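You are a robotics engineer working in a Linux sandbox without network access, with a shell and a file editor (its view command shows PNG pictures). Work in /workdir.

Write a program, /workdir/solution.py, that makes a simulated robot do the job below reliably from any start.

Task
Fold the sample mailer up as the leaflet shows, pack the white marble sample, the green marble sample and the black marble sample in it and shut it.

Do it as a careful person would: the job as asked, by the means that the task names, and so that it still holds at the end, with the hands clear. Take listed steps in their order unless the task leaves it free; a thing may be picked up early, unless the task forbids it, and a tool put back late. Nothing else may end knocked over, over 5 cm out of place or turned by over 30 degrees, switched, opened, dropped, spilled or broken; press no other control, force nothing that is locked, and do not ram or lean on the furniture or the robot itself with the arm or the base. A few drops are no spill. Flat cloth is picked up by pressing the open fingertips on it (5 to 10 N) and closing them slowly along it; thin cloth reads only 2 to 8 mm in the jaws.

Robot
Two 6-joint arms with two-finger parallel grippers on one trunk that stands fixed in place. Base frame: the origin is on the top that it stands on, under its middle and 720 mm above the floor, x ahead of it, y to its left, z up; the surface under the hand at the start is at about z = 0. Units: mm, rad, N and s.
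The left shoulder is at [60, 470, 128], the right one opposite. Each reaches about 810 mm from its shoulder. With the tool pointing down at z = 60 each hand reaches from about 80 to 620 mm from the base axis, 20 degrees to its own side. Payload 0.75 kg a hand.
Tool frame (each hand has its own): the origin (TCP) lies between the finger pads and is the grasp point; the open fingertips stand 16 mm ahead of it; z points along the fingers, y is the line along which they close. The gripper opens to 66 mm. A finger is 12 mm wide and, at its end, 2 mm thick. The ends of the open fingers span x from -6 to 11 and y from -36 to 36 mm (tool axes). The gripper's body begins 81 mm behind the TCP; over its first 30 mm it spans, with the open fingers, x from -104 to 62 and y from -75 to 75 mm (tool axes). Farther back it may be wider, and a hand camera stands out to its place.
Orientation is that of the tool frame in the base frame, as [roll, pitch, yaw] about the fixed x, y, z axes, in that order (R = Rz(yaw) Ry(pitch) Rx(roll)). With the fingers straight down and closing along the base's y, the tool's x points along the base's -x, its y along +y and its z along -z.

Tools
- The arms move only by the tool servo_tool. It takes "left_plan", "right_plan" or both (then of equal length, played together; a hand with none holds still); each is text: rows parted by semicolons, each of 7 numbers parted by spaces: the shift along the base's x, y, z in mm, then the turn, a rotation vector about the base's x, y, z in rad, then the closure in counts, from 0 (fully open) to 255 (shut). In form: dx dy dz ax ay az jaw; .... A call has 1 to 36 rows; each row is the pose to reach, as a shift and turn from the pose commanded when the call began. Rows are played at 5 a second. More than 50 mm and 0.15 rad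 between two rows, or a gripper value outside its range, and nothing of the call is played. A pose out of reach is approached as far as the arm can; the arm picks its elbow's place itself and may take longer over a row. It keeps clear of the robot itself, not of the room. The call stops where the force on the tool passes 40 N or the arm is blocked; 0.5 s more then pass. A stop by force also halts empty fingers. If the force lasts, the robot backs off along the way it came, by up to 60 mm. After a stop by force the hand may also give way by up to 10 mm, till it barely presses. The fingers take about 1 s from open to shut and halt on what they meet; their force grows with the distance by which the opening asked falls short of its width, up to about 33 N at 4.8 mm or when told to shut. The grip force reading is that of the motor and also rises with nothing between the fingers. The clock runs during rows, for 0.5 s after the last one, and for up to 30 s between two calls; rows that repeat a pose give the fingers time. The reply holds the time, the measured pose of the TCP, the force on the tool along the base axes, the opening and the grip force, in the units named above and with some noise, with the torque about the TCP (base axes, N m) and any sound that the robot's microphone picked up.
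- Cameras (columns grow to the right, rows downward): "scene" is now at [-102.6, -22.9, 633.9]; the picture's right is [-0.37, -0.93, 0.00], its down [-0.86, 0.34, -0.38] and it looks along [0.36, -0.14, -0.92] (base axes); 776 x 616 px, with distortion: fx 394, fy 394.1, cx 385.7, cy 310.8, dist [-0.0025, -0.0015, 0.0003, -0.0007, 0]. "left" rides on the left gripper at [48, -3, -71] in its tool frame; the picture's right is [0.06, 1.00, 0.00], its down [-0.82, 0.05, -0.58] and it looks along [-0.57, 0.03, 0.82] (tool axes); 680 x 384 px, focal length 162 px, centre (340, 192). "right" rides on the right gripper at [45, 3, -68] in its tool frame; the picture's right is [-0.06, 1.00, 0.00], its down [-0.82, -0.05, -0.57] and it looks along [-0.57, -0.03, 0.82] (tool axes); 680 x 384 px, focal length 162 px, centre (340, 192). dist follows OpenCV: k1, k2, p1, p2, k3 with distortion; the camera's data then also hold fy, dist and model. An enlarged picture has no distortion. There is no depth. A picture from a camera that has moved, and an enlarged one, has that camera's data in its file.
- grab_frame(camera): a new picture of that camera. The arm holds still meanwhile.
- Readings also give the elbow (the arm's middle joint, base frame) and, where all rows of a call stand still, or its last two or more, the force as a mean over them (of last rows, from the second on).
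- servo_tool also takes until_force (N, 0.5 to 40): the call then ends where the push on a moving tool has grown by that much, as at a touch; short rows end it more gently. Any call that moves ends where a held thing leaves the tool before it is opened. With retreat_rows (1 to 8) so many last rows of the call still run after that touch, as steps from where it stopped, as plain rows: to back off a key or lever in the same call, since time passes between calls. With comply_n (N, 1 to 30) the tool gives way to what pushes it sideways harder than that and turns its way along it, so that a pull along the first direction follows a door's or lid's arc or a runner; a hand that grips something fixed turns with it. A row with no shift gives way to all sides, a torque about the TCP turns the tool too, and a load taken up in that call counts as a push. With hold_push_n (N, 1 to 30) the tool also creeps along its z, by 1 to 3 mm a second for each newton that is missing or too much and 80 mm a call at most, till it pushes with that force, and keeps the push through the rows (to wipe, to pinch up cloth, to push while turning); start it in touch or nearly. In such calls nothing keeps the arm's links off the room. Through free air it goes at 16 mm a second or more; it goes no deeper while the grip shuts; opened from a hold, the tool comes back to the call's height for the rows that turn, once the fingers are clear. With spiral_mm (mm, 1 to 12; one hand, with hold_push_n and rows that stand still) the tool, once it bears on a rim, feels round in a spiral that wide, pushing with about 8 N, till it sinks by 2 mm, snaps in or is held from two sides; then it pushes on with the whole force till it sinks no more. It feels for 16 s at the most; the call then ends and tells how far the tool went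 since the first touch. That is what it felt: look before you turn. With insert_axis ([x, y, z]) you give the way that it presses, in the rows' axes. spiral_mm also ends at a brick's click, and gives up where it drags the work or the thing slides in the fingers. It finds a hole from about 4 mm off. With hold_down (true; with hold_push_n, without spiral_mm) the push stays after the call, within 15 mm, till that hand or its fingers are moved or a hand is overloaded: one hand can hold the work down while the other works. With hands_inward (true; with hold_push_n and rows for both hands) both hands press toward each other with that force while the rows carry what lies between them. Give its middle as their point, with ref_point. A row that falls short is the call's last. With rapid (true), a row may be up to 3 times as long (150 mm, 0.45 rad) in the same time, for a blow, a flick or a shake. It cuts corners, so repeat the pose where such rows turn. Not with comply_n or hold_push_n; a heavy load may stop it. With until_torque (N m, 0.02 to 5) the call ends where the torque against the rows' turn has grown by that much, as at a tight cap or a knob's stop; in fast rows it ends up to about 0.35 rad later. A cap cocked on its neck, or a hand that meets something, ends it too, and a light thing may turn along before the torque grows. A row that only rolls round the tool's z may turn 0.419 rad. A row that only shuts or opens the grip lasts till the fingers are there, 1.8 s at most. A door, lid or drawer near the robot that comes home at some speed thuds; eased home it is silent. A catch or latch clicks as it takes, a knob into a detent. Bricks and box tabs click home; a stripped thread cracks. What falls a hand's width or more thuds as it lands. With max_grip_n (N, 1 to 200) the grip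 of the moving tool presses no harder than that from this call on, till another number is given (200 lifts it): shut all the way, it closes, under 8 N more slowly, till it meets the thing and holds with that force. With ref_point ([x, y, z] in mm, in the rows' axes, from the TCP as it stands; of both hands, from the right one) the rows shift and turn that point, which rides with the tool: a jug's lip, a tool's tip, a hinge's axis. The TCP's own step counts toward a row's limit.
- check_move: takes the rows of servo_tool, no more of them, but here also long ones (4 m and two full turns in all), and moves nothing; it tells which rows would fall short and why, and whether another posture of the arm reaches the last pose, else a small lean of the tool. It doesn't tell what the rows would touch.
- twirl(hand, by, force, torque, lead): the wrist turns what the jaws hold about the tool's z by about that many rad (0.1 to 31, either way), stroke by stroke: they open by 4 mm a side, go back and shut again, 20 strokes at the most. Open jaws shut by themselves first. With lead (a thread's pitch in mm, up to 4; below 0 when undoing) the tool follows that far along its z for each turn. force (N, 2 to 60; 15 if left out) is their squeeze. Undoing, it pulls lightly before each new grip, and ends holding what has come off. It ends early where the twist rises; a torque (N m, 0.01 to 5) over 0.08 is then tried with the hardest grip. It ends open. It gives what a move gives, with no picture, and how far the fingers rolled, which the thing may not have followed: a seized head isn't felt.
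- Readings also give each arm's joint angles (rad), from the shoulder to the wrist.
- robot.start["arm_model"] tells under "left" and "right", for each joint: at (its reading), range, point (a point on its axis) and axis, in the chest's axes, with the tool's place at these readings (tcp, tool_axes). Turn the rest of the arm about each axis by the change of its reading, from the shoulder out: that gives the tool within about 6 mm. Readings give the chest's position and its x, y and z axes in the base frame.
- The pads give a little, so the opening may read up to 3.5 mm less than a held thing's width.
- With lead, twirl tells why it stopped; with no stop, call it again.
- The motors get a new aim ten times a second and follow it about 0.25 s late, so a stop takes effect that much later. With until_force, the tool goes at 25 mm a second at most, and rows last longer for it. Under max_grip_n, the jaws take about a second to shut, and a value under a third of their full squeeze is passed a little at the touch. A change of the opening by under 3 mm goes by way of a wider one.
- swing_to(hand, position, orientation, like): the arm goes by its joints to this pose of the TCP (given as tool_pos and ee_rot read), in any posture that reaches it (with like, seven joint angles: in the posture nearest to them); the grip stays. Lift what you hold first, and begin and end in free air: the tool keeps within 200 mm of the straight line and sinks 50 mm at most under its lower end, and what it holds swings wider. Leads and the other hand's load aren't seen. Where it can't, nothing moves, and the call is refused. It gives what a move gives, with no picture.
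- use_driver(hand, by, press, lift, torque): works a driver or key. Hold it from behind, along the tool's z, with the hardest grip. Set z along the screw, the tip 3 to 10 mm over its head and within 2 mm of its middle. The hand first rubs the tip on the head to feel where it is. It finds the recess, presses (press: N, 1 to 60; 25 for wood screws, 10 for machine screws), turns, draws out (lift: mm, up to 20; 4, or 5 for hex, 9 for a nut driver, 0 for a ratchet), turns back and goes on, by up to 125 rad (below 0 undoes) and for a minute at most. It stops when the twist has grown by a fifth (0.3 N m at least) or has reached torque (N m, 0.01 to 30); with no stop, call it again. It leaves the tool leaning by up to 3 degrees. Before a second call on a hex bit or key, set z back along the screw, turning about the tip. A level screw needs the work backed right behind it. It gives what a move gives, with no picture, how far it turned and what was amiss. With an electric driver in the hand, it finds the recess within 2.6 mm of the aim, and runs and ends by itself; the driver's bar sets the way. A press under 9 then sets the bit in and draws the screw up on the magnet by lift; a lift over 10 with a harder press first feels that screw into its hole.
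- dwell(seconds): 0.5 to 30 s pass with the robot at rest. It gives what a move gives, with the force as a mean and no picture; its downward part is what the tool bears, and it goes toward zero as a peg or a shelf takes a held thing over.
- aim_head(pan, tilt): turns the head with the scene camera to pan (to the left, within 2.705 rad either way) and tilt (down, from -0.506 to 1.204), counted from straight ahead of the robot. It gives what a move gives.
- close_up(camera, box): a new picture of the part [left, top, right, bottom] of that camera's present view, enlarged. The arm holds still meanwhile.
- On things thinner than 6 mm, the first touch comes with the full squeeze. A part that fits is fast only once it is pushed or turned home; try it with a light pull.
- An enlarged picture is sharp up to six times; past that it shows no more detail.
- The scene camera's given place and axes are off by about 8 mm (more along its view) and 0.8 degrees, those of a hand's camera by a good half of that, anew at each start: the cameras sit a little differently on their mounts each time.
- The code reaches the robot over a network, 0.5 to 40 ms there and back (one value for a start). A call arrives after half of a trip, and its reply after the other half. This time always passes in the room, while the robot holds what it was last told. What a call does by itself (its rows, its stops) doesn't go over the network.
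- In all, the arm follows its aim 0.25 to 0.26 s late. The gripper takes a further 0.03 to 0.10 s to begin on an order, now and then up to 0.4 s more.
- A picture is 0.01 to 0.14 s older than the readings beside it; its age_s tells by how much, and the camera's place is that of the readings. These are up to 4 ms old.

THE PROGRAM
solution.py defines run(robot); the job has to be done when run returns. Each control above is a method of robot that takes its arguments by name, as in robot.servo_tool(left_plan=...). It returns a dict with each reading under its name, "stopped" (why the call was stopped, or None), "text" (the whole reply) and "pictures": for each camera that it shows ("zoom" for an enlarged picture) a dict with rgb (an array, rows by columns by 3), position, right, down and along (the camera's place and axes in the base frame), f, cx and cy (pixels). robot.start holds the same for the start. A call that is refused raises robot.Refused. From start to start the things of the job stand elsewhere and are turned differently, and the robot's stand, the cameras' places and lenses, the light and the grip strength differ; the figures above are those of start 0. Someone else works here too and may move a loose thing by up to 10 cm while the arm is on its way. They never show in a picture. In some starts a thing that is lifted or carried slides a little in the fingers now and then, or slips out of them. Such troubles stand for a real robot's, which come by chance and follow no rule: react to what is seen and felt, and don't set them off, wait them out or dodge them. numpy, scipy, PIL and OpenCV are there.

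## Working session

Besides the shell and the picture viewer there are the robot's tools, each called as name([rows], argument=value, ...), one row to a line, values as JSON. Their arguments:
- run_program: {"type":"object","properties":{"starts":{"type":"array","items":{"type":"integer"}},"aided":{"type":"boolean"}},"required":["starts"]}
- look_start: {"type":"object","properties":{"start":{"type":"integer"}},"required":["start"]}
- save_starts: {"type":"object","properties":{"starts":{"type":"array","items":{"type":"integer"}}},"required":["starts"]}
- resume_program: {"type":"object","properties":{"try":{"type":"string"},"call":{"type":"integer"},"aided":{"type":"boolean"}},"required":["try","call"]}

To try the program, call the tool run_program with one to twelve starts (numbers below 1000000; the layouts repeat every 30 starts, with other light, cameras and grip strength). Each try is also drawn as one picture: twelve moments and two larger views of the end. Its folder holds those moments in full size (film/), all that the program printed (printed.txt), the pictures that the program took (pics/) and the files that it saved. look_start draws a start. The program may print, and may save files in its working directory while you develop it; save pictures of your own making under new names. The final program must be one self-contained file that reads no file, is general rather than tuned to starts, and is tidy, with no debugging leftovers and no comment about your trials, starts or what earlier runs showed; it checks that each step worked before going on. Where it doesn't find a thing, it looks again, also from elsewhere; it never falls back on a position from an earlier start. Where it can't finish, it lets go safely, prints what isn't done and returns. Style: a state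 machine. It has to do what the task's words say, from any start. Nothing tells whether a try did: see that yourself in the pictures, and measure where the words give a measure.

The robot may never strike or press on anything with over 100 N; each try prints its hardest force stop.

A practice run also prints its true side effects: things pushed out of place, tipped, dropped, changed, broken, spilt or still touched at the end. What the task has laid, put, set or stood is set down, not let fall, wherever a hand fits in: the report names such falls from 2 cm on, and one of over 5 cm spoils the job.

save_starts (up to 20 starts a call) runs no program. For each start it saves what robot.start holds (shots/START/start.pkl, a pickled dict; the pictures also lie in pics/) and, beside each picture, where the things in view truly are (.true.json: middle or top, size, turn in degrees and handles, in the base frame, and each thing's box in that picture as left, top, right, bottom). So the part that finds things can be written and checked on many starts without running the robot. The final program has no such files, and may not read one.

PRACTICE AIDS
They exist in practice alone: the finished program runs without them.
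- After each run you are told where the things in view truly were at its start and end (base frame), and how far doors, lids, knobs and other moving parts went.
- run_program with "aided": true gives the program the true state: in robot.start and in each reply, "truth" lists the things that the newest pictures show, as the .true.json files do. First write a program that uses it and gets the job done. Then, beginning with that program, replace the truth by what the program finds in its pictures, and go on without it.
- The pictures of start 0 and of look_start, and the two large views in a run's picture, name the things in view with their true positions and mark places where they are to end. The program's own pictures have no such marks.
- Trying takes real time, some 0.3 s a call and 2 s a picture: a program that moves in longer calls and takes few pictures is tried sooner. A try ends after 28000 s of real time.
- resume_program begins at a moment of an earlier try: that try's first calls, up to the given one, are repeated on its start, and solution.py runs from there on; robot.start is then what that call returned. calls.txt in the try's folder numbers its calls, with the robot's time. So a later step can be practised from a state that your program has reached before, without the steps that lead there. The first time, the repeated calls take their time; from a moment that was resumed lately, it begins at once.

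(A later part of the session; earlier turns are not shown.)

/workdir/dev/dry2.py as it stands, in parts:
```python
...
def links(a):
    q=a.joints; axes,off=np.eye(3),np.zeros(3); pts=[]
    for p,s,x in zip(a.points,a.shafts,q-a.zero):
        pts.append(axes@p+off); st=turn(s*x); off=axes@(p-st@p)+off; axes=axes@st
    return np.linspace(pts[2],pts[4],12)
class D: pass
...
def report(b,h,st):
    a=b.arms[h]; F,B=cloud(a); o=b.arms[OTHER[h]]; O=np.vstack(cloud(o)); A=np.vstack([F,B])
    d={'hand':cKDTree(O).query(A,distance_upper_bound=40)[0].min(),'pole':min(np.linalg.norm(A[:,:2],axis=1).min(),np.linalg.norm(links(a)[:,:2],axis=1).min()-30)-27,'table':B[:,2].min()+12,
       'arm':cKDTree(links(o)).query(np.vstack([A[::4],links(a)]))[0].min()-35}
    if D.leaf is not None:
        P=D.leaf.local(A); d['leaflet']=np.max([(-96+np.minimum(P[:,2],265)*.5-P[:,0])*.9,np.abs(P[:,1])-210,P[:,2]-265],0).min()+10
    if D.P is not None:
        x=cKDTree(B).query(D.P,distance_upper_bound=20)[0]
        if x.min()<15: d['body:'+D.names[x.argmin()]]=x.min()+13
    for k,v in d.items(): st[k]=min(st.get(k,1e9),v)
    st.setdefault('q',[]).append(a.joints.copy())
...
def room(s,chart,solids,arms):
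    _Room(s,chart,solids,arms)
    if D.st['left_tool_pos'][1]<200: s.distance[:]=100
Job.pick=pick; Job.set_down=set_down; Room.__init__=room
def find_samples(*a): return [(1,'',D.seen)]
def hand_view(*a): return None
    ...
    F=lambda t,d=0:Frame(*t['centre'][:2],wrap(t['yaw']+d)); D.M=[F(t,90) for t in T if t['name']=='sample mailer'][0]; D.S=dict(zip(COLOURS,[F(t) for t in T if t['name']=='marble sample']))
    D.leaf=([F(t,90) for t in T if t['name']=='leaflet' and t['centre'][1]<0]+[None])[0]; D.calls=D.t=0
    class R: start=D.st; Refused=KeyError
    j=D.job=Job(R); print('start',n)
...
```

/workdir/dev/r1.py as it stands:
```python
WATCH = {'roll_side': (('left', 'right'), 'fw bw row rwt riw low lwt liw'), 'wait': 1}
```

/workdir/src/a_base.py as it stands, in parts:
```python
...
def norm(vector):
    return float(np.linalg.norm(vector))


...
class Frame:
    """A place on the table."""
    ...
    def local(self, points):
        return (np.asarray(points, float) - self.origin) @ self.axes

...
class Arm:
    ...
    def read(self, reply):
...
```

```bash
cd /workdir/dev; python3 - <<'E'
s=open('dry2.py').read()
s=s.replace("    if D.P is not None:\n        x=cKD","""    A2=np.vstack([A,links(a)-(0,0,35)])
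    for t in D.things+[{'name':'sample','centre':(f.x,f.y),'yaw':f.yaw,'size':(70,35,16),'foot_top_z':(0,16)} for c,f in D.S.items() if c!=D.held and c not in D.job.packed]:
        P=Frame(*t['centre'][:2],t['yaw']).local(A2); sx,sy=t['size'][:2]
        side=np.linalg.norm(P[:,:2],axis=1)-sx/2 if sx==sy else np.maximum(np.abs(P[:,0])-sx/2,np.abs(P[:,1])-sy/2)
        d['T:'+t['name']]=min(d.get('T:'+t['name'],999),np.maximum(side,P[:,2]-t['foot_top_z'][1]).min()+12)
    if D.P is not None:
        x=cKD""")
s=s.replace("D.calls=D.t=0","D.calls=D.t=0; D.held=None\n    D.things=[t for t in T if 'foot_top_z' in t and not any(w in t['name'] for w in('sample','leaflet'))]")
open('dry2.py','w').write(s)
E
nproc; (for s in $(seq 0 29); do echo $s; done) | xargs -P 4 -I{} sh -c 'python3 dry2.py {} > /tmp/dry_{}.txt 2>&1'; for s in $(seq 0 29); do grep -H "T:\|NOT\|Error" /tmp/dry_$s.txt | sed 's/  */ /g; s/.tmp.dry_//; s/.txt//' | awk '!s[$2 $3 $5]++'; done | cut -c1-130 | head -90
```

```text
2
0: pack pick 163 l [118. 262. 7.] q T:sample 18
1: pack pick 163 l [118. 262. 7.] q T:sample 18
2: pack pick 163 l [118. 262. 7.] q T:sample 18
3: pack pick 163 l [118. 262. 7.] q T:sample 18
4: pack pick 163 l [118. 262. 7.] q T:sample 18
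5: pack pick 163 l [118. 262. 7.] q T:sample 18
6: pack pick 163 l [118. 262. 7.] q T:sample 18
7: pack pick 163 l [118. 262. 7.] q T:sample 18
8: pack pick 163 l [118. 262. 7.] q T:sample 18
9: pack pick 163 l [118. 262. 7.] q T:sample 18
10: pack pick 163 l [118. 262. 7.] q T:sample 18
11: pack pick 163 l [118. 262. 7.] q T:sample 18
12: pack pick 163 l [118. 262. 7.] q T:sample 18
13: pack pick 163 l [118. 262. 7.] q T:sample 18
14: pack pick 163 l [118. 262. 7.] q T:sample 18
15: pack pick 163 l [118. 262. 7.] q T:sample 18
16: pack pick 163 l [118. 262. 7.] q T:sample 18
17: pack pick 163 l [118. 262. 7.] q T:sample 18
18: pack pick 163 l [118. 262. 7.] q T:sample 18
19: pack pick 163 l [118. 262. 7.] q T:sample 18
20: pack pick 163 l [118. 262. 7.] q T:sample 18
21: pack pick 163 l [118. 262. 7.] q T:sample 18
22: pack pick 163 l [118. 262. 7.] q T:sample 18
23: pack pick 163 l [118. 262. 7.] q T:sample 18
24: pack pick 163 l [118. 262. 7.] q T:sample 18
25: ears bend_ear 398 l [188. 58. 18.] q T:barrel lid 15
25: side_walls raise_side 489 l [185. 174. 36.] q T:barrel lid 15
25: pack pick 163 l [118. 262. 7.] q T:sample 18
26: pack pick 163 l [118. 262. 7.] q T:sample 18
27: pack pick 163 l [118. 262. 7.] q T:sample 18
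28: pack pick 163 l [118. 262. 7.] q T:sample 18
29: pack pick 163 l [118. 262. 7.] q T:sample 18
```

```bash
cd /workdir/dev; cat /tmp/dry_25.txt | sed 's/  */ /g' | awk '!s[$2 $3 $4]++' | cut -c1-120; python3 - <<'E'
import json,glob
for s in range(30):
    T=json.load(open(f'/workdir/shots/{s}/pics/000_scene.true.json')); T=T if isinstance(T,list) else T['things']
    print(s,[(t['name'][:10],*map(int,t['centre'][:2]),int(t['size'][0]),int(t['foot_top_z'][1])) for t in T if 'foot_top_z' in t and not any(w in t['name'] for w in('sample','leaflet')) and t['centre'][1]<345 and t['centre'][0]<400])
E
```

```text
start 25
 ears bend_ear 398 l [188. 58. 18.] q T:barrel lid 15
 ears bend_ear 400 l [190. 154. 48.] q T:barrel lid 15
 side_walls lock_side 516 r [200. -80. 21.] q hand 17
 side_walls lock_side 519 r [200. -85. 20.] q hand 19
 side_walls raise_side 489 l [185. 174. 36.] q T:barrel lid 15
 side_walls raise_side 492 l [185. 72. 93.] q T:barrel lid 19
 side_walls lock_side 516 l [200. 80. 21.] q hand 17
 side_walls lock_side 519 l [200. 85. 20.] q hand 19
 pack pick 163 l [118. 262. 7.] q T:sample 18
 pack pick 165 l [118. 262. 11.] q T:sample 18
0 []
1 [('thumb nut', 395, 315, 30, 16), ('barrel lid', 295, 315, 85, 25)]
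2 [('thumb nut', 395, 315, 30, 16), ('barrel lid', 295, 315, 85, 25)]
3 [('thumb nut', 395, 315, 30, 16), ('barrel lid', 295, 315, 85, 25)]
4 [('barrel lid', 295, 265, 85, 25)]
5 [('thumb nut', 395, 315, 30, 16), ('barrel lid', 295, 315, 85, 25)]
6 [('thumb nut', 395, 315, 30, 16), ('barrel lid', 295, 315, 85, 25)]
7 [('thumb nut', 395, 315, 30, 16), ('barrel lid', 295, 315, 85, 25)]
8 [('thumb nut', 395, 315, 30, 16), ('barrel lid', 295, 315, 85, 25)]
9 [('thumb nut', 395, 315, 30, 16), ('barrel lid', 295, 315, 85, 25)]
10 []
11 [('thumb nut', 395, 315, 30, 16), ('barrel lid', 295, 315, 85, 25)]
12 [('thumb nut', 395, 315, 30, 16), ('barrel lid', 295, 315, 85, 25)]
13 [('thumb nut', 395, 315, 30, 16), ('barrel lid', 295, 315, 85, 25)]
14 [('thumb nut', 395, 315, 30, 16), ('barrel lid', 295, 315, 85, 25)]
15 [('barrel lid', 295, 315, 85, 25), ('thumb nut', 395, 315, 30, 16)]
16 [('thumb nut', 395, 315, 30, 16), ('barrel lid', 295, 315, 85, 25)]
17 [('thumb nut', 395, 315, 30, 16), ('barrel lid', 295, 315, 85, 25)]
18 []
19 [('thumb nut', 395, 215, 30, 16)]
20 [('thumb nut', 395, 315, 30, 16), ('barrel lid', 295, 315, 85, 25)]
21 [('thumb nut', 395, 315, 30, 16), ('barrel lid', 295, 315, 85, 25)]
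22 []
23 [('thumb nut', 395, 315, 30, 16), ('barrel lid', 295, 315, 85, 25)]
24 [('thumb nut', 395, 315, 30, 16), ('barrel lid', 295, 315, 85, 25)]
25 [('barrel lid', 245, 265, 85, 25), ('thumb nut', 345, 265, 30, 16)]
26 [('thumb nut', 395, 315, 30, 16), ('barrel lid', 295, 315, 85, 25)]
27 [('thumb nut', 395, 315, 30, 16), ('barrel lid', 295, 315, 85, 25)]
28 []
29 [('thumb nut', 395, 315, 30, 16), ('barrel lid', 295, 315, 85, 25)]
```

```bash
cd /workdir/dev; python3 - <<'E'
s=open('dry2.py').read()
s=s.replace("    if D.st['left_tool_pos'][1]<200: s.distance[:]=100\n","""    if D.st['left_tool_pos'][1]<200:
        P=chart.places[...,:2]; s.distance[:]=np.min([100+0*P[...,0]]+[np.linalg.norm(P-t['centre'][:2],axis=2)-t['size'][0]/2 for t in D.things if t['size'][0]==t['size'][1]],0)
""")
s=s.replace("    class R: start","    if n==19: D.things.append({'name':'barrel lid','centre':(295,215),'size':(85,85,25),'yaw':0,'foot_top_z':(0,25)})\n    class R: start")
open('dry2.py','w').write(s)
E
for s in 19 25 4; do python3 dry2.py $s | sed 's/  */ /g' | awk '!s[$2 $3 $4]++' | grep -v "hand 1[79]\|T:sample 18" | cut -c1-120; done; cd ..; ./mk dbg2.py r1.py
```

```text
start 19
 calibrate_arms calibrate_arms 263 r [270. -60. 70.] q j6 lim 0.11
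 ears ears 384 l [195. 130. 190.] q j6 lim 0.07
 ears bend_ear 394 l [290. 119. 29.] q j6 lim 0.07
start 25
 ears bend_ear 398 l [168. 58. 18.] q T:barrel lid 20
start 4
```

run_program(starts=[90,91,92,93,94,95,108,109,114,115,116,118], aided=true)

```text
start 90: the program ran to its end; ended at 1200 s after 705 calls; force stops 0; side effects: none; picture: runs/060_start90/film.png
truly, at the start (base frame, mm): sample mailer middle [109.0, -279.0, 2.0], turned -107.0 degrees; marble sample middle [293.0, 80.0, 8.0], turned 5.0 degrees; sample mailer inside top [113.0, -280.0, 3.0], turned -107.0 degrees; marble sample middle [183.0, 76.0, 8.0], turned 133.0 degrees; marble sample middle [283.0, -63.0, 8.0], turned -33.0 degrees; sample mailer tuck flap middle [348.0, -352.0, 2.0], turned to -0.0 degrees (shut 90.0, open 0.0); sample mailer left inner wall middle [163.0, -105.0, 2.0], turned to 0.0 degrees (shut 90.0, open 0.0); sample mailer lid middle [271.0, -329.0, 2.0], turned to -0.0 degrees (shut 90.0, open 0.0); sample mailer right lid wing middle [243.0, -423.0, 2.0], turned to 0.0 degrees (shut 90.0, open 0.0); sample mailer left wall top middle [154.0, -135.0, 2.0], turned to 0.0 degrees (shut 90.0, open 0.0); sample mailer left back ear middle [222.0, -199.0, 2.0], turned to 0.0 degrees (shut 90.0, open 0.0); sample mailer left lid wing middle [301.0, -235.0, 2.0], turned to 0.0 degrees (shut 90.0, open 0.0); sample mailer left outer wall middle [144.0, -166.0, 2.0], turned to -0.0 degrees (shut 90.0, open 0.0); sample mailer back wall middle [191.0, -304.0, 2.0], turned to -0.0 degrees (shut 90.0, open 0.0); sample mailer right back ear middle [157.0, -408.0, 2.0], turned to 0.0 degrees (shut 90.0, open 0.0); leaflet middle [596.0, -225.0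, 133.0], turned -97.0 degrees
truly, at the end (base frame, mm): sample mailer middle [205.0, 11.0, 2.0], turned -91.0 degrees; sample mailer inside top [209.0, 11.0, 3.0], turned -91.0 degrees; barrel lid middle [295.0, 315.0, 13.0], turned -90.0 degrees; tumbler barrel middle [415.0, 425.0, 50.0], turned -90.0 degrees; bearing block middle [240.0, 585.0, 14.0], turned -93.0 degrees; thumb nut middle [395.0, 315.0, 8.0], turned 90.0 degrees; bearing block middle [240.0, 645.0, 14.0], turned -80.0 degrees; sample mailer left wall top middle [206.0, 97.0, 60.0], turned to 80.6 degrees (shut 90.0, open 0.0); sample mailer left outer wall middle [206.0, 100.0, 31.0], turned to 89.6 degrees (shut 90.0, open 0.0); bearing block middle [240.0, 705.0, 14.0], turned -98.0 degrees; sample mailer left inner wall middle [206.0, 93.0, 32.0], turned to 98.6 degrees (shut 90.0, open 0.0); sample mailer left front ear middle [173.0, 97.0, 30.0], turned to 89.5 degrees (shut 90.0, open 0.0); sample mailer left lid wing middle [210.0, 86.0, 36.0], turned to 95.3 degrees (shut 90.0, open 0.0); tumbler frame middle [365.0, 663.0, 48.0], turned -90.0 degrees; sample mailer right wall top middle [203.0, -74.0, 60.0], turned to 81.3 degrees (shut 90.0, open 0.0); leaflet middle [596.0, -225.0, 133.0], turned -97.0 degrees
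truly, parts that move: sample mailer tuck flap turns from 90 (shut) to 0 (open) degrees: -0 at the start, -8.4 to 102.4 on the way, 84.2 at the end; sample mailer left inner wall turns from 90 (shut) to 0 (open) degrees: 0 at the start, 0 to 109.9 on the way, 98.6 at the end; sample mailer lid turns from 90 (shut) to 0 (open) degrees: -0 at the start, -0.2 to 94.9 on the way, 94.9 at the end; sample mailer right lid wing turns from 90 (shut) to 0 (open) degrees: 0 at the start, -0.5 to 160.3 on the way, 94.7 at the end; sample mailer left wall top turns from 90 (shut) to 0 (open) degrees: 0 at the start, -0.2 to 90.6 on the way, 80.6 at the end; sample mailer left back ear turns from 90 (shut) to 0 (open) degrees: 0 at the start, -17.5 to 124 on the way, 89.5 at the end; sample mailer left lid wing turns from 90 (shut) to 0 (open) degrees: 0 at the start, 0 to 161.5 on the way, 95.3 at the end; sample mailer left outer wall turns from 90 (shut) to 0 (open) degrees: -0 at the start, -0 to 90 on the way, 89.6 at the end
The mailer is folded, packed and shut.

start 91: the program ran to its end; ended at 1185 s after 722 calls; force stops 1, the hardest at 40 N; side effects: none; picture: runs/060_start91/film.png
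truly, at the start (base frame, mm): sample mailer middle [74.0, -260.0, 2.0], turned -85.0 degrees; marble sample middle [231.0, 52.0, 8.0], turned 55.0 degrees; sample mailer inside top [78.0, -260.0, 3.0], turned -85.0 degrees; marble sample middle [269.0, -78.0, 8.0], turned -172.0 degrees; marble sample middle [369.0, 60.0, 8.0], turned -118.0 degrees; tumbler barrel middle [415.0, 425.0, 50.0], turned -90.0 degrees; thumb nut middle [395.0, 315.0, 8.0], turned 90.0 degrees; barrel lid middle [295.0, 315.0, 13.0], turned -90.0 degrees; tumbler frame middle [365.0, 663.0, 48.0], turned -90.0 degrees; bearing block middle [240.0, 645.0, 14.0], turned -80.0 degrees; leaflet middle [628.0, 640.0, 133.0], turned -90.0 degrees; bearing block middle [240.0, 705.0, 14.0], turned -98.0 degrees; sample mailer right lid wing middle [252.0, -344.0, 2.0], turned to 0.0 degrees (shut 90.0, open 0.0); sample mailer right back ear middle [167.0, -363.0, 2.0], turned to 0.0 degrees (shut 90.0, open 0.0); bearing block middle [240.0, 765.0, 14.0], turned -85.0 degrees; sample mailer tuck flap middle [323.0, -239.0, 2.0], turned to -0.0 degrees (shut 90.0, open 0.0)
truly, at the end (base frame, mm): sample mailer middle [220.0, 8.0, 2.0], turned -85.0 degrees; sample mailer inside top [224.0, 9.0, 3.0], turned -85.0 degrees; barrel lid middle [295.0, 315.0, 13.0], turned -90.0 degrees; tumbler barrel middle [415.0, 425.0, 50.0], turned -90.0 degrees; bearing block middle [240.0, 585.0, 14.0], turned -93.0 degrees; thumb nut middle [395.0, 315.0, 8.0], turned 90.0 degrees; bearing block middle [240.0, 645.0, 14.0], turned -80.0 degrees; sample mailer left wall top middle [213.0, 93.0, 60.0], turned to 80.0 degrees (shut 90.0, open 0.0); bearing block middle [240.0, 705.0, 14.0], turned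 -98.0 degrees; tumbler frame middle [365.0, 663.0, 48.0], turned -90.0 degrees; sample mailer left outer wall middle [213.0, 96.0, 31.0], turned to 89.6 degrees (shut 90.0, open 0.0); sample mailer left inner wall middle [214.0, 89.0, 32.0], turned to 99.2 degrees (shut 90.0, open 0.0); sample mailer left front ear middle [181.0, 91.0, 30.0], turned to 89.5 degrees (shut 90.0, open 0.0); sample mailer left lid wing middle [218.0, 83.0, 36.0], turned to 95.6 degrees (shut 90.0, open 0.0); sample mailer right wall top middle [227.0, -77.0, 60.0], turned to 82.5 degrees (shut 90.0, open 0.0); sample mailer right outer wall middle [227.0, -80.0, 31.0], turned to 89.5 degrees (shut 90.0, open 0.0)
truly, parts that move: sample mailer right lid wing turns from 90 (shut) to 0 (open) degrees: 0 at the start, -0.4 to 160.3 on the way, 94.1 at the end; sample mailer right back ear turns from 90 (shut) to 0 (open) degrees: 0 at the start, -21.4 to 133.4 on the way, 89.5 at the end; sample mailer tuck flap turns from 90 (shut) to 0 (open) degrees: -0 at the start, -6.9 to 110.1 on the way, 84.2 at the end; sample mailer lid turns from 90 (shut) to 0 (open) degrees: -0 at the start, -0.3 to 94.9 on the way, 94.8 at the end; sample mailer right outer wall turns from 90 (shut) to 0 (open) degrees: -0 at the start, -0.8 to 90 on the way, 89.5 at the end; sample mailer back wall turns from 90 (shut) to 0 (open) degrees: -0 at the start, -0.1 to 145.7 on the way, 87.6 at the end; sample mailer left lid wing turns from 90 (shut) to 0 (open) degrees: 0 at the start, -1.7 to 161.7 on the way, 95.6 at the end; sample mailer left back ear turns from 90 (shut) to 0 (open) degrees: 0 at the start, -21.4 to 124.9 on the way, 89.5 at the end
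The mailer is folded, packed and shut.

start 92: the program ran to its end; ended at 1187 s after 693 calls; force stops 0; side effects: none; picture: runs/060_start92/film.png
truly, at the start (base frame, mm): sample mailer middle [72.0, -255.0, 2.0], turned -96.0 degrees; marble sample middle [472.0, 5.0, 8.0], turned -123.0 degrees; sample mailer inside top [76.0, -256.0, 3.0], turned -96.0 degrees; marble sample middle [234.0, 56.0, 8.0], turned 136.0 degrees; marble sample middle [126.0, 25.0, 8.0], turned -139.0 degrees; tumbler barrel middle [415.0, 425.0, 50.0], turned -90.0 degrees; sample mailer tuck flap middle [321.0, -282.0, 2.0], turned to -0.0 degrees (shut 90.0, open 0.0); sample mailer right lid wing middle [231.0, -371.0, 2.0], turned to 0.0 degrees (shut 90.0, open 0.0); sample mailer lid middle [241.0, -273.0, 2.0], turned to -0.0 degrees (shut 90.0, open 0.0); leaflet middle [519.0, -279.0, 133.0], turned -100.0 degrees; thumb nut middle [395.0, 315.0, 8.0], turned 90.0 degrees; sample mailer back wall middle [158.0, -264.0, 2.0], turned to -0.0 degrees (shut 90.0, open 0.0); sample mailer right back ear middle [144.0, -373.0, 2.0], turned to 0.0 degrees (shut 90.0, open 0.0); sample mailer left lid wing middle [252.0, -176.0, 2.0], turned to 0.0 degrees (shut 90.0, open 0.0); barrel lid middle [295.0, 315.0, 13.0], turned -90.0 degrees; bearing block middle [240.0, 585.0, 14.0], turned -93.0 degrees
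truly, at the end (base frame, mm): sample mailer middle [230.0, 1.0, 2.0], turned -90.0 degrees; sample mailer inside top [234.0, 1.0, 3.0], turned -90.0 degrees; barrel lid middle [295.0, 315.0, 13.0], turned -90.0 degrees; tumbler barrel middle [415.0, 425.0, 50.0], turned -90.0 degrees; thumb nut middle [395.0, 315.0, 8.0], turned 90.0 degrees; bearing block middle [240.0, 585.0, 14.0], turned -93.0 degrees; leaflet middle [522.0, -282.0, 133.0], turned -100.0 degrees; bearing block middle [240.0, 645.0, 14.0], turned -80.0 degrees; sample mailer left wall top middle [230.0, 86.0, 60.0], turned to 80.6 degrees (shut 90.0, open 0.0); sample mailer left outer wall middle [230.0, 89.0, 31.0], turned to 89.6 degrees (shut 90.0, open 0.0); sample mailer left inner wall middle [230.0, 82.0, 32.0], turned to 98.5 degrees (shut 90.0, open 0.0); sample mailer left front ear middle [197.0, 86.0, 30.0], turned to 89.5 degrees (shut 90.0, open 0.0); sample mailer left lid wing middle [233.0, 76.0, 36.0], turned to 94.3 degrees (shut 90.0, open 0.0); bearing block middle [240.0, 705.0, 14.0], turned -98.0 degrees; tumbler frame middle [365.0, 663.0, 48.0], turned -90.0 degrees; sample mailer right wall top middle [230.0, -84.0, 60.0], turned to 82.5 degrees (shut 90.0, open 0.0)
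truly, parts that move: sample mailer tuck flap turns from 90 (shut) to 0 (open) degrees: -0 at the start, -8.2 to 103.4 on the way, 85.4 at the end; sample mailer right lid wing turns from 90 (shut) to 0 (open) degrees: 0 at the start, 0 to 159.5 on the way, 89 at the end; sample mailer lid turns from 90 (shut) to 0 (open) degrees: -0 at the start, -0.1 to 93.8 on the way, 93.7 at the end; sample mailer back wall turns from 90 (shut) to 0 (open) degrees: -0 at the start, -0.1 to 143.5 on the way, 88.7 at the end; sample mailer right back ear turns from 90 (shut) to 0 (open) degrees: 0 at the start, -15.6 to 129.8 on the way, 89.5 at the end; sample mailer left lid wing turns from 90 (shut) to 0 (open) degrees: 0 at the start, 0 to 159.5 on the way, 94.3 at the end; sample mailer left inner wall turns from 90 (shut) to 0 (open) degrees: 0 at the start, 0 to 109.8 on the way, 98.5 at the end; sample mailer left wall top turns from 90 (shut) to 0 (open) degrees: 0 at the start, -0.3 to 91.5 on the way, 80.6 at the end
The mailer is folded, packed and shut.

start 93: the program ran to its end; ended at 609 s after 376 calls; force stops 1, the hardest at 40 N; side effects: none; picture: runs/060_start93/film.png
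truly, at the start (base frame, mm): sample mailer middle [63.0, -210.0, 2.0], turned -76.0 degrees; marble sample middle [270.0, 44.0, 8.0], turned 75.0 degrees; sample mailer inside top [67.0, -209.0, 3.0], turned -76.0 degrees; marble sample middle [388.0, -59.0, 8.0], turned -134.0 degrees; marble sample middle [352.0, 62.0, 8.0], turned 178.0 degrees; sample mailer left lid wing middle [205.0, -74.0, 2.0], turned to 0.0 degrees (shut 90.0, open 0.0); sample mailer tuck flap middle [305.0, -150.0, 2.0], turned to -0.0 degrees (shut 90.0, open 0.0); sample mailer lid middle [228.0, -170.0, 2.0], turned to -0.0 degrees (shut 90.0, open 0.0); sample mailer left back ear middle [119.0, -83.0, 2.0], turned to 0.0 degrees (shut 90.0, open 0.0); sample mailer right lid wing middle [252.0, -265.0, 2.0], turned to 0.0 degrees (shut 90.0, open 0.0); sample mailer back wall middle [146.0, -190.0, 2.0], turned to -0.0 degrees (shut 90.0, open 0.0); sample mailer right back ear middle [171.0, -297.0, 2.0], turned to 0.0 degrees (shut 90.0, open 0.0); leaflet middle [607.0, -271.0, 133.0], turned -94.0 degrees; sample mailer left wall top middle [27.0, -64.0, 2.0], turned to 0.0 degrees (shut 90.0, open 0.0); sample mailer left inner wall middle [20.0, -34.0, 2.0], turned to 0.0 degrees (shut 90.0, open 0.0); sample mailer left outer wall middle [35.0, -96.0, 2.0], turned to -0.0 degrees (shut 90.0, open 0.0)
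truly, at the end (base frame, mm): sample mailer middle [193.0, 6.0, 2.0], turned -50.0 degrees; marble sample middle [41.0, 256.0, 8.0], turned 92.0 degrees; sample mailer inside top [196.0, 9.0, 3.0], turned -50.0 degrees; marble sample middle [101.0, 255.0, 8.0], turned -89.0 degrees; marble sample middle [-20.0, 255.0, 8.0], turned -89.0 degrees; barrel lid middle [295.0, 315.0, 13.0], turned -90.0 degrees; tumbler barrel middle [415.0, 425.0, 50.0], turned -90.0 degrees; bearing block middle [240.0, 585.0, 14.0], turned -93.0 degrees; thumb nut middle [395.0, 315.0, 8.0], turned 90.0 degrees; sample mailer left lid wing middle [259.0, 191.0, 2.0], turned to 0.6 degrees (shut 90.0, open 0.0); bearing block middle [240.0, 645.0, 14.0], turned -80.0 degrees; sample mailer left back ear middle [186.0, 144.0, 2.0], turned to 0.6 degrees (shut 90.0, open 0.0); sample mailer tuck flap middle [383.0, 168.0, 2.0], turned to 0.4 degrees (shut 90.0, open 0.0); bearing block middle [240.0, 705.0, 14.0], turned -98.0 degrees; sample mailer left inner wall middle [76.0, 145.0, 2.0], turned to 0.0 degrees (shut 90.0, open 0.0); tumbler frame middle [365.0, 663.0, 48.0], turned -90.0 degrees
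truly, parts that move: sample mailer left lid wing turns from 90 (shut) to 0 (open) degrees: 0 at the start, -0.1 to 0.6 on the way, 0.6 at the end; sample mailer tuck flap turns from 90 (shut) to 0 (open) degrees: -0 at the start, -0 to 0.5 on the way, 0.4 at the end; sample mailer lid turns from 90 (shut) to 0 (open) degrees: -0 at the start, -0.4 to -0 on the way, -0 at the end; sample mailer left back ear turns from 90 (shut) to 0 (open) degrees: 0 at the start, 0 to 0.6 on the way, 0.6 at the end; sample mailer right lid wing turns from 90 (shut) to 0 (open) degrees: 0 at the start, -0.1 to 0.3 on the way, 0.3 at the end; sample mailer back wall turns from 90 (shut) to 0 (open) degrees: -0 at the start, -0 to 0.2 on the way, 0 at the end; sample mailer right back ear turns from 90 (shut) to 0 (open) degrees: 0 at the start, -0.1 to 0.5 on the way, 0.5 at the end; sample mailer left wall top turns from 90 (shut) to 0 (open) degrees: 0 at the start, -0.2 to 0 on the way, -0.2 at the end
Not done: raising the front wall; raising the back wall; turning the mailer square; folding the ears in; rolling and locking the side walls; packing the samples; bending the tuck flap; shutting the lid (a hand was stopped: stopped in row 11 (left hand): the force on the tool passed its limit at 40 N (the readings are from after the stop); the commanded pose is now the measured one).

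start 94: the program ran to its end; ended at 1020 s after 657 calls; force stops 0; side effects: none; picture: runs/060_start94/film.png
truly, at the start (base frame, mm): sample mailer middle [91.0, -269.0, 2.0], turned -108.0 degrees; marble sample middle [362.0, -88.0, 8.0], turned 136.0 degrees; sample mailer inside top [95.0, -270.0, 3.0], turned -108.0 degrees; marble sample middle [171.0, -30.0, 8.0], turned 154.0 degrees; marble sample middle [406.0, 58.0, 8.0], turned -23.0 degrees; tumbler barrel middle [415.0, 375.0, 50.0], turned -90.0 degrees; sample mailer right lid wing middle [223.0, -415.0, 2.0], turned to 0.0 degrees (shut 90.0, open 0.0); sample mailer tuck flap middle [329.0, -346.0, 2.0], turned to -0.0 degrees (shut 90.0, open 0.0); sample mailer lid middle [252.0, -321.0, 2.0], turned to -0.0 degrees (shut 90.0, open 0.0); tumbler frame middle [365.0, 613.0, 48.0], turned -90.0 degrees; sample mailer right back ear middle [137.0, -399.0, 2.0], turned to 0.0 degrees (shut 90.0, open 0.0); leaflet middle [628.0, 590.0, 133.0], turned -90.0 degrees; sample mailer back wall middle [173.0, -295.0, 2.0], turned to -0.0 degrees (shut 90.0, open 0.0); thumb nut middle [395.0, 265.0, 8.0], turned 90.0 degrees; sample mailer left lid wing middle [284.0, -228.0, 2.0], turned to 0.0 degrees (shut 90.0, open 0.0); barrel lid middle [295.0, 265.0, 13.0], turned -90.0 degrees
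truly, at the end (base frame, mm): sample mailer middle [233.0, 1.0, 2.0], turned -90.0 degrees; marble sample middle [136.0, 254.0, 8.0], turned -94.0 degrees; sample mailer inside top [237.0, 1.0, 3.0], turned -90.0 degrees; marble sample middle [70.0, 256.0, 8.0], turned 86.0 degrees; marble sample middle [20.0, 244.0, 8.0], turned 86.0 degrees; bearing block middle [240.0, 535.0, 14.0], turned -93.0 degrees; tumbler barrel middle [415.0, 375.0, 50.0], turned -90.0 degrees; barrel lid middle [295.0, 269.0, 13.0], turned -90.0 degrees; bearing block middle [240.0, 595.0, 14.0], turned -80.0 degrees; thumb nut middle [395.0, 265.0, 8.0], turned 90.0 degrees; bearing block middle [240.0, 655.0, 14.0], turned -98.0 degrees; tumbler frame middle [365.0, 613.0, 48.0], turned -90.0 degrees; sample mailer left lid wing middle [301.0, 99.0, 115.0], turned to 0.3 degrees (shut 90.0, open 0.0); sample mailer right lid wing middle [299.0, -97.0, 115.0], turned to 0.3 degrees (shut 90.0, open 0.0); sample mailer left wall top middle [234.0, 87.0, 60.0], turned to 81.2 degrees (shut 90.0, open 0.0); sample mailer left outer wall middle [234.0, 90.0, 31.0], turned to 89.5 degrees (shut 90.0, open 0.0)
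truly, parts that move: sample mailer right lid wing turns from 90 (shut) to 0 (open) degrees: 0 at the start, 0 to 0.4 on the way, 0.3 at the end; sample mailer tuck flap turns from 90 (shut) to 0 (open) degrees: -0 at the start, -7.7 to 31 on the way, 2.5 at the end; sample mailer lid turns from 90 (shut) to 0 (open) degrees: -0 at the start, -0.2 to 7.2 on the way, 0.8 at the end; sample mailer right back ear turns from 90 (shut) to 0 (open) degrees: 0 at the start, -18.9 to 131.2 on the way, 89.4 at the end; sample mailer back wall turns from 90 (shut) to 0 (open) degrees: -0 at the start, -0.1 to 144.8 on the way, 84.1 at the end; sample mailer left lid wing turns from 90 (shut) to 0 (open) degrees: 0 at the start, 0 to 0.4 on the way, 0.3 at the end; sample mailer left inner wall turns from 90 (shut) to 0 (open) degrees: 0 at the start, 0 to 109.6 on the way, 98 at the end; sample mailer right outer wall turns from 90 (shut) to 0 (open) degrees: -0 at the start, -0.2 to 90.4 on the way, 89.5 at the end
Not done: packing the samples; bending the tuck flap; shutting the lid (the black sample is not where it was seen).

start 95: the program ran to its end; ended at 272 s after 225 calls; force stops 0; side effects: none; picture: runs/060_start95/film.png
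truly, at the start (base frame, mm): sample mailer middle [175.0, -325.0, 2.0], turned -102.0 degrees; marble sample middle [102.0, 48.0, 8.0], turned -111.0 degrees; sample mailer inside top [179.0, -325.0, 3.0], turned -102.0 degrees; marble sample middle [265.0, -75.0, 8.0], turned -72.0 degrees; marble sample middle [292.0, 96.0, 8.0], turned -152.0 degrees; tumbler barrel middle [415.0, 425.0, 50.0], turned -90.0 degrees; sample mailer lid middle [341.0, -361.0, 2.0], turned to -0.0 degrees (shut 90.0, open 0.0); sample mailer back wall middle [259.0, -343.0, 2.0], turned to -0.0 degrees (shut 90.0, open 0.0); sample mailer right lid wing middle [321.0, -457.0, 2.0], turned to 0.0 degrees (shut 90.0, open 0.0); sample mailer left lid wing middle [363.0, -265.0, 2.0], turned to 0.0 degrees (shut 90.0, open 0.0); sample mailer right back ear middle [234.0, -450.0, 2.0], turned to 0.0 degrees (shut 90.0, open 0.0); sample mailer tuck flap middle [419.0, -378.0, 2.0], turned to -0.0 degrees (shut 90.0, open 0.0); sample mailer left back ear middle [281.0, -235.0, 2.0], turned to 0.0 degrees (shut 90.0, open 0.0); thumb nut middle [395.0, 315.0, 8.0], turned 90.0 degrees; barrel lid middle [295.0, 315.0, 13.0], turned -90.0 degrees; bearing block middle [240.0, 585.0, 14.0], turned -93.0 degrees
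truly, at the end (base frame, mm): sample mailer middle [175.0, -325.0, 2.0], turned -102.0 degrees; marble sample middle [43.0, 283.0, 8.0], turned 83.0 degrees; sample mailer inside top [179.0, -325.0, 3.0], turned -102.0 degrees; marble sample middle [265.0, -75.0, 8.0], turned -72.0 degrees; marble sample middle [-7.0, 282.0, 8.0], turned -98.0 degrees; sample mailer right lid wing middle [321.0, -457.0, 2.0], turned to 0.0 degrees (shut 90.0, open 0.0); sample mailer right back ear middle [234.0, -450.0, 2.0], turned to 0.0 degrees (shut 90.0, open 0.0); barrel lid middle [295.0, 315.0, 13.0], turned -90.0 degrees; sample mailer back wall middle [259.0, -343.0, 2.0], turned to -0.0 degrees (shut 90.0, open 0.0); sample mailer lid middle [341.0, -361.0, 2.0], turned to -0.0 degrees (shut 90.0, open 0.0); bearing block middle [240.0, 585.0, 14.0], turned -93.0 degrees; tumbler barrel middle [415.0, 425.0, 50.0], turned -90.0 degrees; sample mailer right outer wall middle [150.0, -439.0, 2.0], turned to -0.0 degrees (shut 90.0, open 0.0); sample mailer tuck flap middle [419.0, -378.0, 2.0], turned to -0.0 degrees (shut 90.0, open 0.0); sample mailer right wall top middle [143.0, -471.0, 2.0], turned to 0.0 degrees (shut 90.0, open 0.0); sample mailer right inner wall middle [136.0, -502.0, 2.0], turned to 0.0 degrees (shut 90.0, open 0.0)
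truly, parts that move: sample mailer lid turns from 90 (shut) to 0 (open) degrees: -0 at the start, -0 to -0 on the way, -0 at the end; sample mailer back wall turns from 90 (shut) to 0 (open) degrees: -0 at the start, -0 to -0 on the way, -0 at the end; sample mailer right lid wing turns from 90 (shut) to 0 (open) degrees: 0 at the start, 0 to 0 on the way, 0 at the end; sample mailer left lid wing turns from 90 (shut) to 0 (open) degrees: 0 at the start, 0 to 0 on the way, 0 at the end; sample mailer right back ear turns from 90 (shut) to 0 (open) degrees: 0 at the start, 0 to 0 on the way, 0 at the end; sample mailer tuck flap turns from 90 (shut) to 0 (open) degrees: -0 at the start, -0 to -0 on the way, -0 at the end; sample mailer left back ear turns from 90 (shut) to 0 (open) degrees: 0 at the start, 0 to 0 on the way, 0 at the end; sample mailer right outer wall turns from 90 (shut) to 0 (open) degrees: -0 at the start, -0 to -0 on the way, -0 at the end
Not done: making room for the mailer; sliding the blank between the arms; calibrating the arms; raising the front wall; raising the back wall; turning the mailer square; folding the ears in; rolling and locking the side walls; packing the samples; bending the tuck flap; shutting the lid (the white sample is not to be seen).

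start 108: the program ran to its end; ended at 1280 s after 763 calls; force stops 0; side effects: none; picture: runs/060_start108/film.png
truly, at the start (base frame, mm): sample mailer middle [143.0, -209.0, 2.0], turned -106.0 degrees; marble sample middle [257.0, 136.0, 8.0], turned -43.0 degrees; sample mailer inside top [147.0, -211.0, 3.0], turned -106.0 degrees; marble sample middle [311.0, -71.0, 8.0], turned 71.0 degrees; marble sample middle [406.0, 109.0, 8.0], turned 40.0 degrees; sample mailer left inner wall middle [193.0, -35.0, 2.0], turned to 0.0 degrees (shut 90.0, open 0.0); sample mailer left wall top middle [185.0, -65.0, 2.0], turned to 0.0 degrees (shut 90.0, open 0.0); sample mailer left back ear middle [254.0, -127.0, 2.0], turned to 0.0 degrees (shut 90.0, open 0.0); sample mailer tuck flap middle [383.0, -278.0, 2.0], turned to -0.0 degrees (shut 90.0, open 0.0); sample mailer left outer wall middle [176.0, -97.0, 2.0], turned to -0.0 degrees (shut 90.0, open 0.0); sample mailer left lid wing middle [334.0, -162.0, 2.0], turned to 0.0 degrees (shut 90.0, open 0.0); sample mailer right lid wing middle [280.0, -351.0, 2.0], turned to 0.0 degrees (shut 90.0, open 0.0); sample mailer lid middle [306.0, -256.0, 2.0], turned to -0.0 degrees (shut 90.0, open 0.0); sample mailer left front ear middle [93.0, -81.0, 2.0], turned to -0.0 degrees (shut 90.0, open 0.0); leaflet middle [605.0, -177.0, 133.0], turned -97.0 degrees; sample mailer back wall middle [226.0, -233.0, 2.0], turned to -0.0 degrees (shut 90.0, open 0.0)
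truly, at the end (base frame, mm): sample mailer middle [223.0, 6.0, 2.0], turned -91.0 degrees; sample mailer inside top [227.0, 6.0, 3.0], turned -91.0 degrees; barrel lid middle [295.0, 315.0, 13.0], turned -90.0 degrees; tumbler barrel middle [415.0, 425.0, 50.0], turned -90.0 degrees; bearing block middle [240.0, 585.0, 14.0], turned -93.0 degrees; thumb nut middle [395.0, 315.0, 8.0], turned 90.0 degrees; bearing block middle [240.0, 645.0, 14.0], turned -80.0 degrees; sample mailer left wall top middle [225.0, 91.0, 60.0], turned to 80.4 degrees (shut 90.0, open 0.0); bearing block middle [240.0, 705.0, 14.0], turned -98.0 degrees; sample mailer left outer wall middle [225.0, 94.0, 31.0], turned to 89.6 degrees (shut 90.0, open 0.0); tumbler frame middle [365.0, 663.0, 48.0], turned -90.0 degrees; sample mailer left front ear middle [191.0, 91.0, 31.0], turned to 89.5 degrees (shut 90.0, open 0.0); sample mailer left inner wall middle [225.0, 87.0, 32.0], turned to 98.8 degrees (shut 90.0, open 0.0); sample mailer left lid wing middle [228.0, 81.0, 36.0], turned to 95.1 degrees (shut 90.0, open 0.0); sample mailer right wall top middle [222.0, -80.0, 60.0], turned to 80.6 degrees (shut 90.0, open 0.0); sample mailer right outer wall middle [222.0, -83.0, 31.0], turned to 89.6 degrees (shut 90.0, open 0.0)
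truly, parts that move: sample mailer left inner wall turns from 90 (shut) to 0 (open) degrees: 0 at the start, 0 to 110.4 on the way, 98.8 at the end; sample mailer left wall top turns from 90 (shut) to 0 (open) degrees: 0 at the start, -0.3 to 89.8 on the way, 80.4 at the end; sample mailer left back ear turns from 90 (shut) to 0 (open) degrees: 0 at the start, -19.9 to 126.1 on the way, 89.5 at the end; sample mailer tuck flap turns from 90 (shut) to 0 (open) degrees: -0 at the start, -4.2 to 106.1 on the way, 85.2 at the end; sample mailer left outer wall turns from 90 (shut) to 0 (open) degrees: -0 at the start, -0.1 to 90 on the way, 89.6 at the end; sample mailer left lid wing turns from 90 (shut) to 0 (open) degrees: 0 at the start, -0.8 to 160.7 on the way, 95.1 at the end; sample mailer right lid wing turns from 90 (shut) to 0 (open) degrees: 0 at the start, -0.1 to 157 on the way, 93.6 at the end; sample mailer lid turns from 90 (shut) to 0 (open) degrees: -0 at the start, -0.6 to 94 on the way, 93.9 at the end
The mailer is folded, packed and shut.

start 109: the program ran to its end; ended at 1428 s after 809 calls; force stops 1, the hardest at 40 N; side effects: none; picture: runs/060_start109/film.png
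truly, at the start (base frame, mm): sample mailer middle [215.0, -337.0, 2.0], turned 163.0 degrees; marble sample middle [10.0, -150.0, 8.0], turned -53.0 degrees; sample mailer inside top [213.0, -341.0, 3.0], turned 163.0 degrees; marble sample middle [289.0, -99.0, 8.0], turned 78.0 degrees; marble sample middle [187.0, -23.0, 8.0], turned -10.0 degrees; tumbler frame middle [365.0, 563.0, 48.0], turned -90.0 degrees; tumbler barrel middle [415.0, 325.0, 50.0], turned -90.0 degrees; sample mailer left back ear middle [294.0, -450.0, 2.0], turned to 0.0 degrees (shut 90.0, open 0.0); sample mailer left wall top middle [358.0, -382.0, 2.0], turned to 0.0 degrees (shut 90.0, open 0.0); sample mailer left inner wall middle [388.0, -391.0, 2.0], turned to 0.0 degrees (shut 90.0, open 0.0); sample mailer left outer wall middle [327.0, -372.0, 2.0], turned to -0.0 degrees (shut 90.0, open 0.0); sample mailer left lid wing middle [257.0, -529.0, 2.0], turned to 0.0 degrees (shut 90.0, open 0.0); leaflet middle [629.0, 540.0, 133.0], turned -90.0 degrees; sample mailer left front ear middle [345.0, -289.0, 2.0], turned to -0.0 degrees (shut 90.0, open 0.0); sample mailer back wall middle [189.0, -418.0, 2.0], turned to -0.0 degrees (shut 90.0, open 0.0); leaflet middle [557.0, -287.0, 133.0], turned -83.0 degrees
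truly, at the end (base frame, mm): sample mailer middle [206.0, -18.0, 2.0], turned -88.0 degrees; sample mailer inside top [210.0, -18.0, 3.0], turned -88.0 degrees; bearing block middle [240.0, 485.0, 14.0], turned -93.0 degrees; bearing block middle [240.0, 545.0, 14.0], turned -80.0 degrees; tumbler barrel middle [415.0, 325.0, 50.0], turned -90.0 degrees; bearing block middle [240.0, 605.0, 14.0], turned -98.0 degrees; barrel lid middle [293.0, 222.0, 13.0], turned -91.0 degrees; tumbler frame middle [365.0, 563.0, 48.0], turned -90.0 degrees; thumb nut middle [395.0, 215.0, 8.0], turned 90.0 degrees; bearing block middle [240.0, 665.0, 14.0], turned -85.0 degrees; leaflet middle [557.0, -287.0, 133.0], turned -83.0 degrees; sample mailer left lid wing middle [207.0, 78.0, 72.0], turned to -28.9 degrees (shut 90.0, open 0.0); sample mailer right wall top middle [208.0, -103.0, 60.0], turned to 83.6 degrees (shut 90.0, open 0.0); sample mailer left wall top middle [203.0, 67.0, 59.0], turned to 92.3 degrees (shut 90.0, open 0.0); sample mailer right outer wall middle [208.0, -106.0, 31.0], turned to 89.5 degrees (shut 90.0, open 0.0); sample mailer right inner wall middle [208.0, -99.0, 32.0], turned to 95.6 degrees (shut 90.0, open 0.0)
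truly, parts that move: sample mailer left back ear turns from 90 (shut) to 0 (open) degrees: 0 at the start, -15.5 to 127.2 on the way, 89.4 at the end; sample mailer left wall top turns from 90 (shut) to 0 (open) degrees: 0 at the start, -0.2 to 95.1 on the way, 92.3 at the end; sample mailer left inner wall turns from 90 (shut) to 0 (open) degrees: 0 at the start, -0.2 to 109.4 on the way, 87 at the end; sample mailer left outer wall turns from 90 (shut) to 0 (open) degrees: -0 at the start, -0.2 to 90 on the way, 89.5 at the end; sample mailer left lid wing turns from 90 (shut) to 0 (open) degrees: 0 at the start, -28.9 to 145.7 on the way, -28.9 at the end; sample mailer left front ear turns from 90 (shut) to 0 (open) degrees: -0 at the start, -58.3 to 132.4 on the way, 89.5 at the end; sample mailer back wall turns from 90 (shut) to 0 (open) degrees: -0 at the start, -0.1 to 143.5 on the way, 87.1 at the end; sample mailer lid turns from 90 (shut) to 0 (open) degrees: -0 at the start, -18 to 95.3 on the way, 91 at the end
The mailer is folded, packed and shut.

start 114: the program ran to its end; ended at 1196 s after 710 calls; force stops 1, the hardest at 40 N; side effects: none; picture: runs/060_start114/film.png
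truly, at the start (base frame, mm): sample mailer middle [64.0, -270.0, 2.0], turned -108.0 degrees; marble sample middle [246.0, -31.0, 8.0], turned 180.0 degrees; sample mailer inside top [68.0, -271.0, 3.0], turned -108.0 degrees; marble sample middle [326.0, 21.0, 8.0], turned 91.0 degrees; marble sample middle [285.0, 112.0, 8.0], turned -38.0 degrees; sample mailer left inner wall middle [119.0, -97.0, 2.0], turned to 0.0 degrees (shut 90.0, open 0.0); sample mailer tuck flap middle [302.0, -346.0, 2.0], turned to -0.0 degrees (shut 90.0, open 0.0); sample mailer left wall top middle [110.0, -127.0, 2.0], turned to 0.0 degrees (shut 90.0, open 0.0); sample mailer left back ear middle [178.0, -191.0, 2.0], turned to 0.0 degrees (shut 90.0, open 0.0); leaflet middle [564.0, -251.0, 133.0], turned -85.0 degrees; sample mailer left lid wing middle [256.0, -229.0, 2.0], turned to 0.0 degrees (shut 90.0, open 0.0); sample mailer left outer wall middle [100.0, -158.0, 2.0], turned to -0.0 degrees (shut 90.0, open 0.0); sample mailer lid middle [225.0, -322.0, 2.0], turned to -0.0 degrees (shut 90.0, open 0.0); sample mailer right lid wing middle [196.0, -416.0, 2.0], turned to 0.0 degrees (shut 90.0, open 0.0); sample mailer left front ear middle [17.0, -140.0, 2.0], turned to -0.0 degrees (shut 90.0, open 0.0); barrel lid middle [295.0, 315.0, 13.0], turned -90.0 degrees
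truly, at the end (base frame, mm): sample mailer middle [212.0, 13.0, 2.0], turned -90.0 degrees; sample mailer inside top [216.0, 13.0, 3.0], turned -90.0 degrees; barrel lid middle [295.0, 315.0, 13.0], turned -90.0 degrees; tumbler barrel middle [415.0, 425.0, 50.0], turned -90.0 degrees; bearing block middle [240.0, 585.0, 14.0], turned -93.0 degrees; thumb nut middle [395.0, 315.0, 8.0], turned 90.0 degrees; bearing block middle [240.0, 645.0, 14.0], turned -80.0 degrees; sample mailer left wall top middle [211.0, 99.0, 60.0], turned to 82.0 degrees (shut 90.0, open 0.0); leaflet middle [565.0, -251.0, 133.0], turned -85.0 degrees; sample mailer left outer wall middle [211.0, 102.0, 31.0], turned to 89.6 degrees (shut 90.0, open 0.0); bearing block middle [240.0, 705.0, 14.0], turned -98.0 degrees; tumbler frame middle [365.0, 663.0, 48.0], turned -90.0 degrees; sample mailer left inner wall middle [211.0, 95.0, 32.0], turned to 97.2 degrees (shut 90.0, open 0.0); sample mailer left lid wing middle [214.0, 89.0, 36.0], turned to 93.6 degrees (shut 90.0, open 0.0); sample mailer right wall top middle [212.0, -72.0, 60.0], turned to 83.0 degrees (shut 90.0, open 0.0); sample mailer right outer wall middle [212.0, -75.0, 31.0], turned to 89.5 degrees (shut 90.0, open 0.0)
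truly, parts that move: sample mailer left inner wall turns from 90 (shut) to 0 (open) degrees: 0 at the start, 0 to 109.5 on the way, 97.2 at the end; sample mailer tuck flap turns from 90 (shut) to 0 (open) degrees: -0 at the start, -5.9 to 105.5 on the way, 85.5 at the end; sample mailer left wall top turns from 90 (shut) to 0 (open) degrees: 0 at the start, -0.2 to 96.4 on the way, 82 at the end; sample mailer left back ear turns from 90 (shut) to 0 (open) degrees: 0 at the start, -23.1 to 131.2 on the way, 89.5 at the end; sample mailer left lid wing turns from 90 (shut) to 0 (open) degrees: 0 at the start, -0.4 to 160 on the way, 93.6 at the end; sample mailer left outer wall turns from 90 (shut) to 0 (open) degrees: -0 at the start, -0 to 90 on the way, 89.6 at the end; sample mailer lid turns from 90 (shut) to 0 (open) degrees: -0 at the start, -0.3 to 93.8 on the way, 93.7 at the end; sample mailer right lid wing turns from 90 (shut) to 0 (open) degrees: 0 at the start, -0.1 to 158.1 on the way, 92.7 at the end
The mailer is folded, packed and shut.

start 115: the program ran to its end; ended at 1353 s after 788 calls; force stops 0; side effects: none; picture: runs/060_start115/film.png
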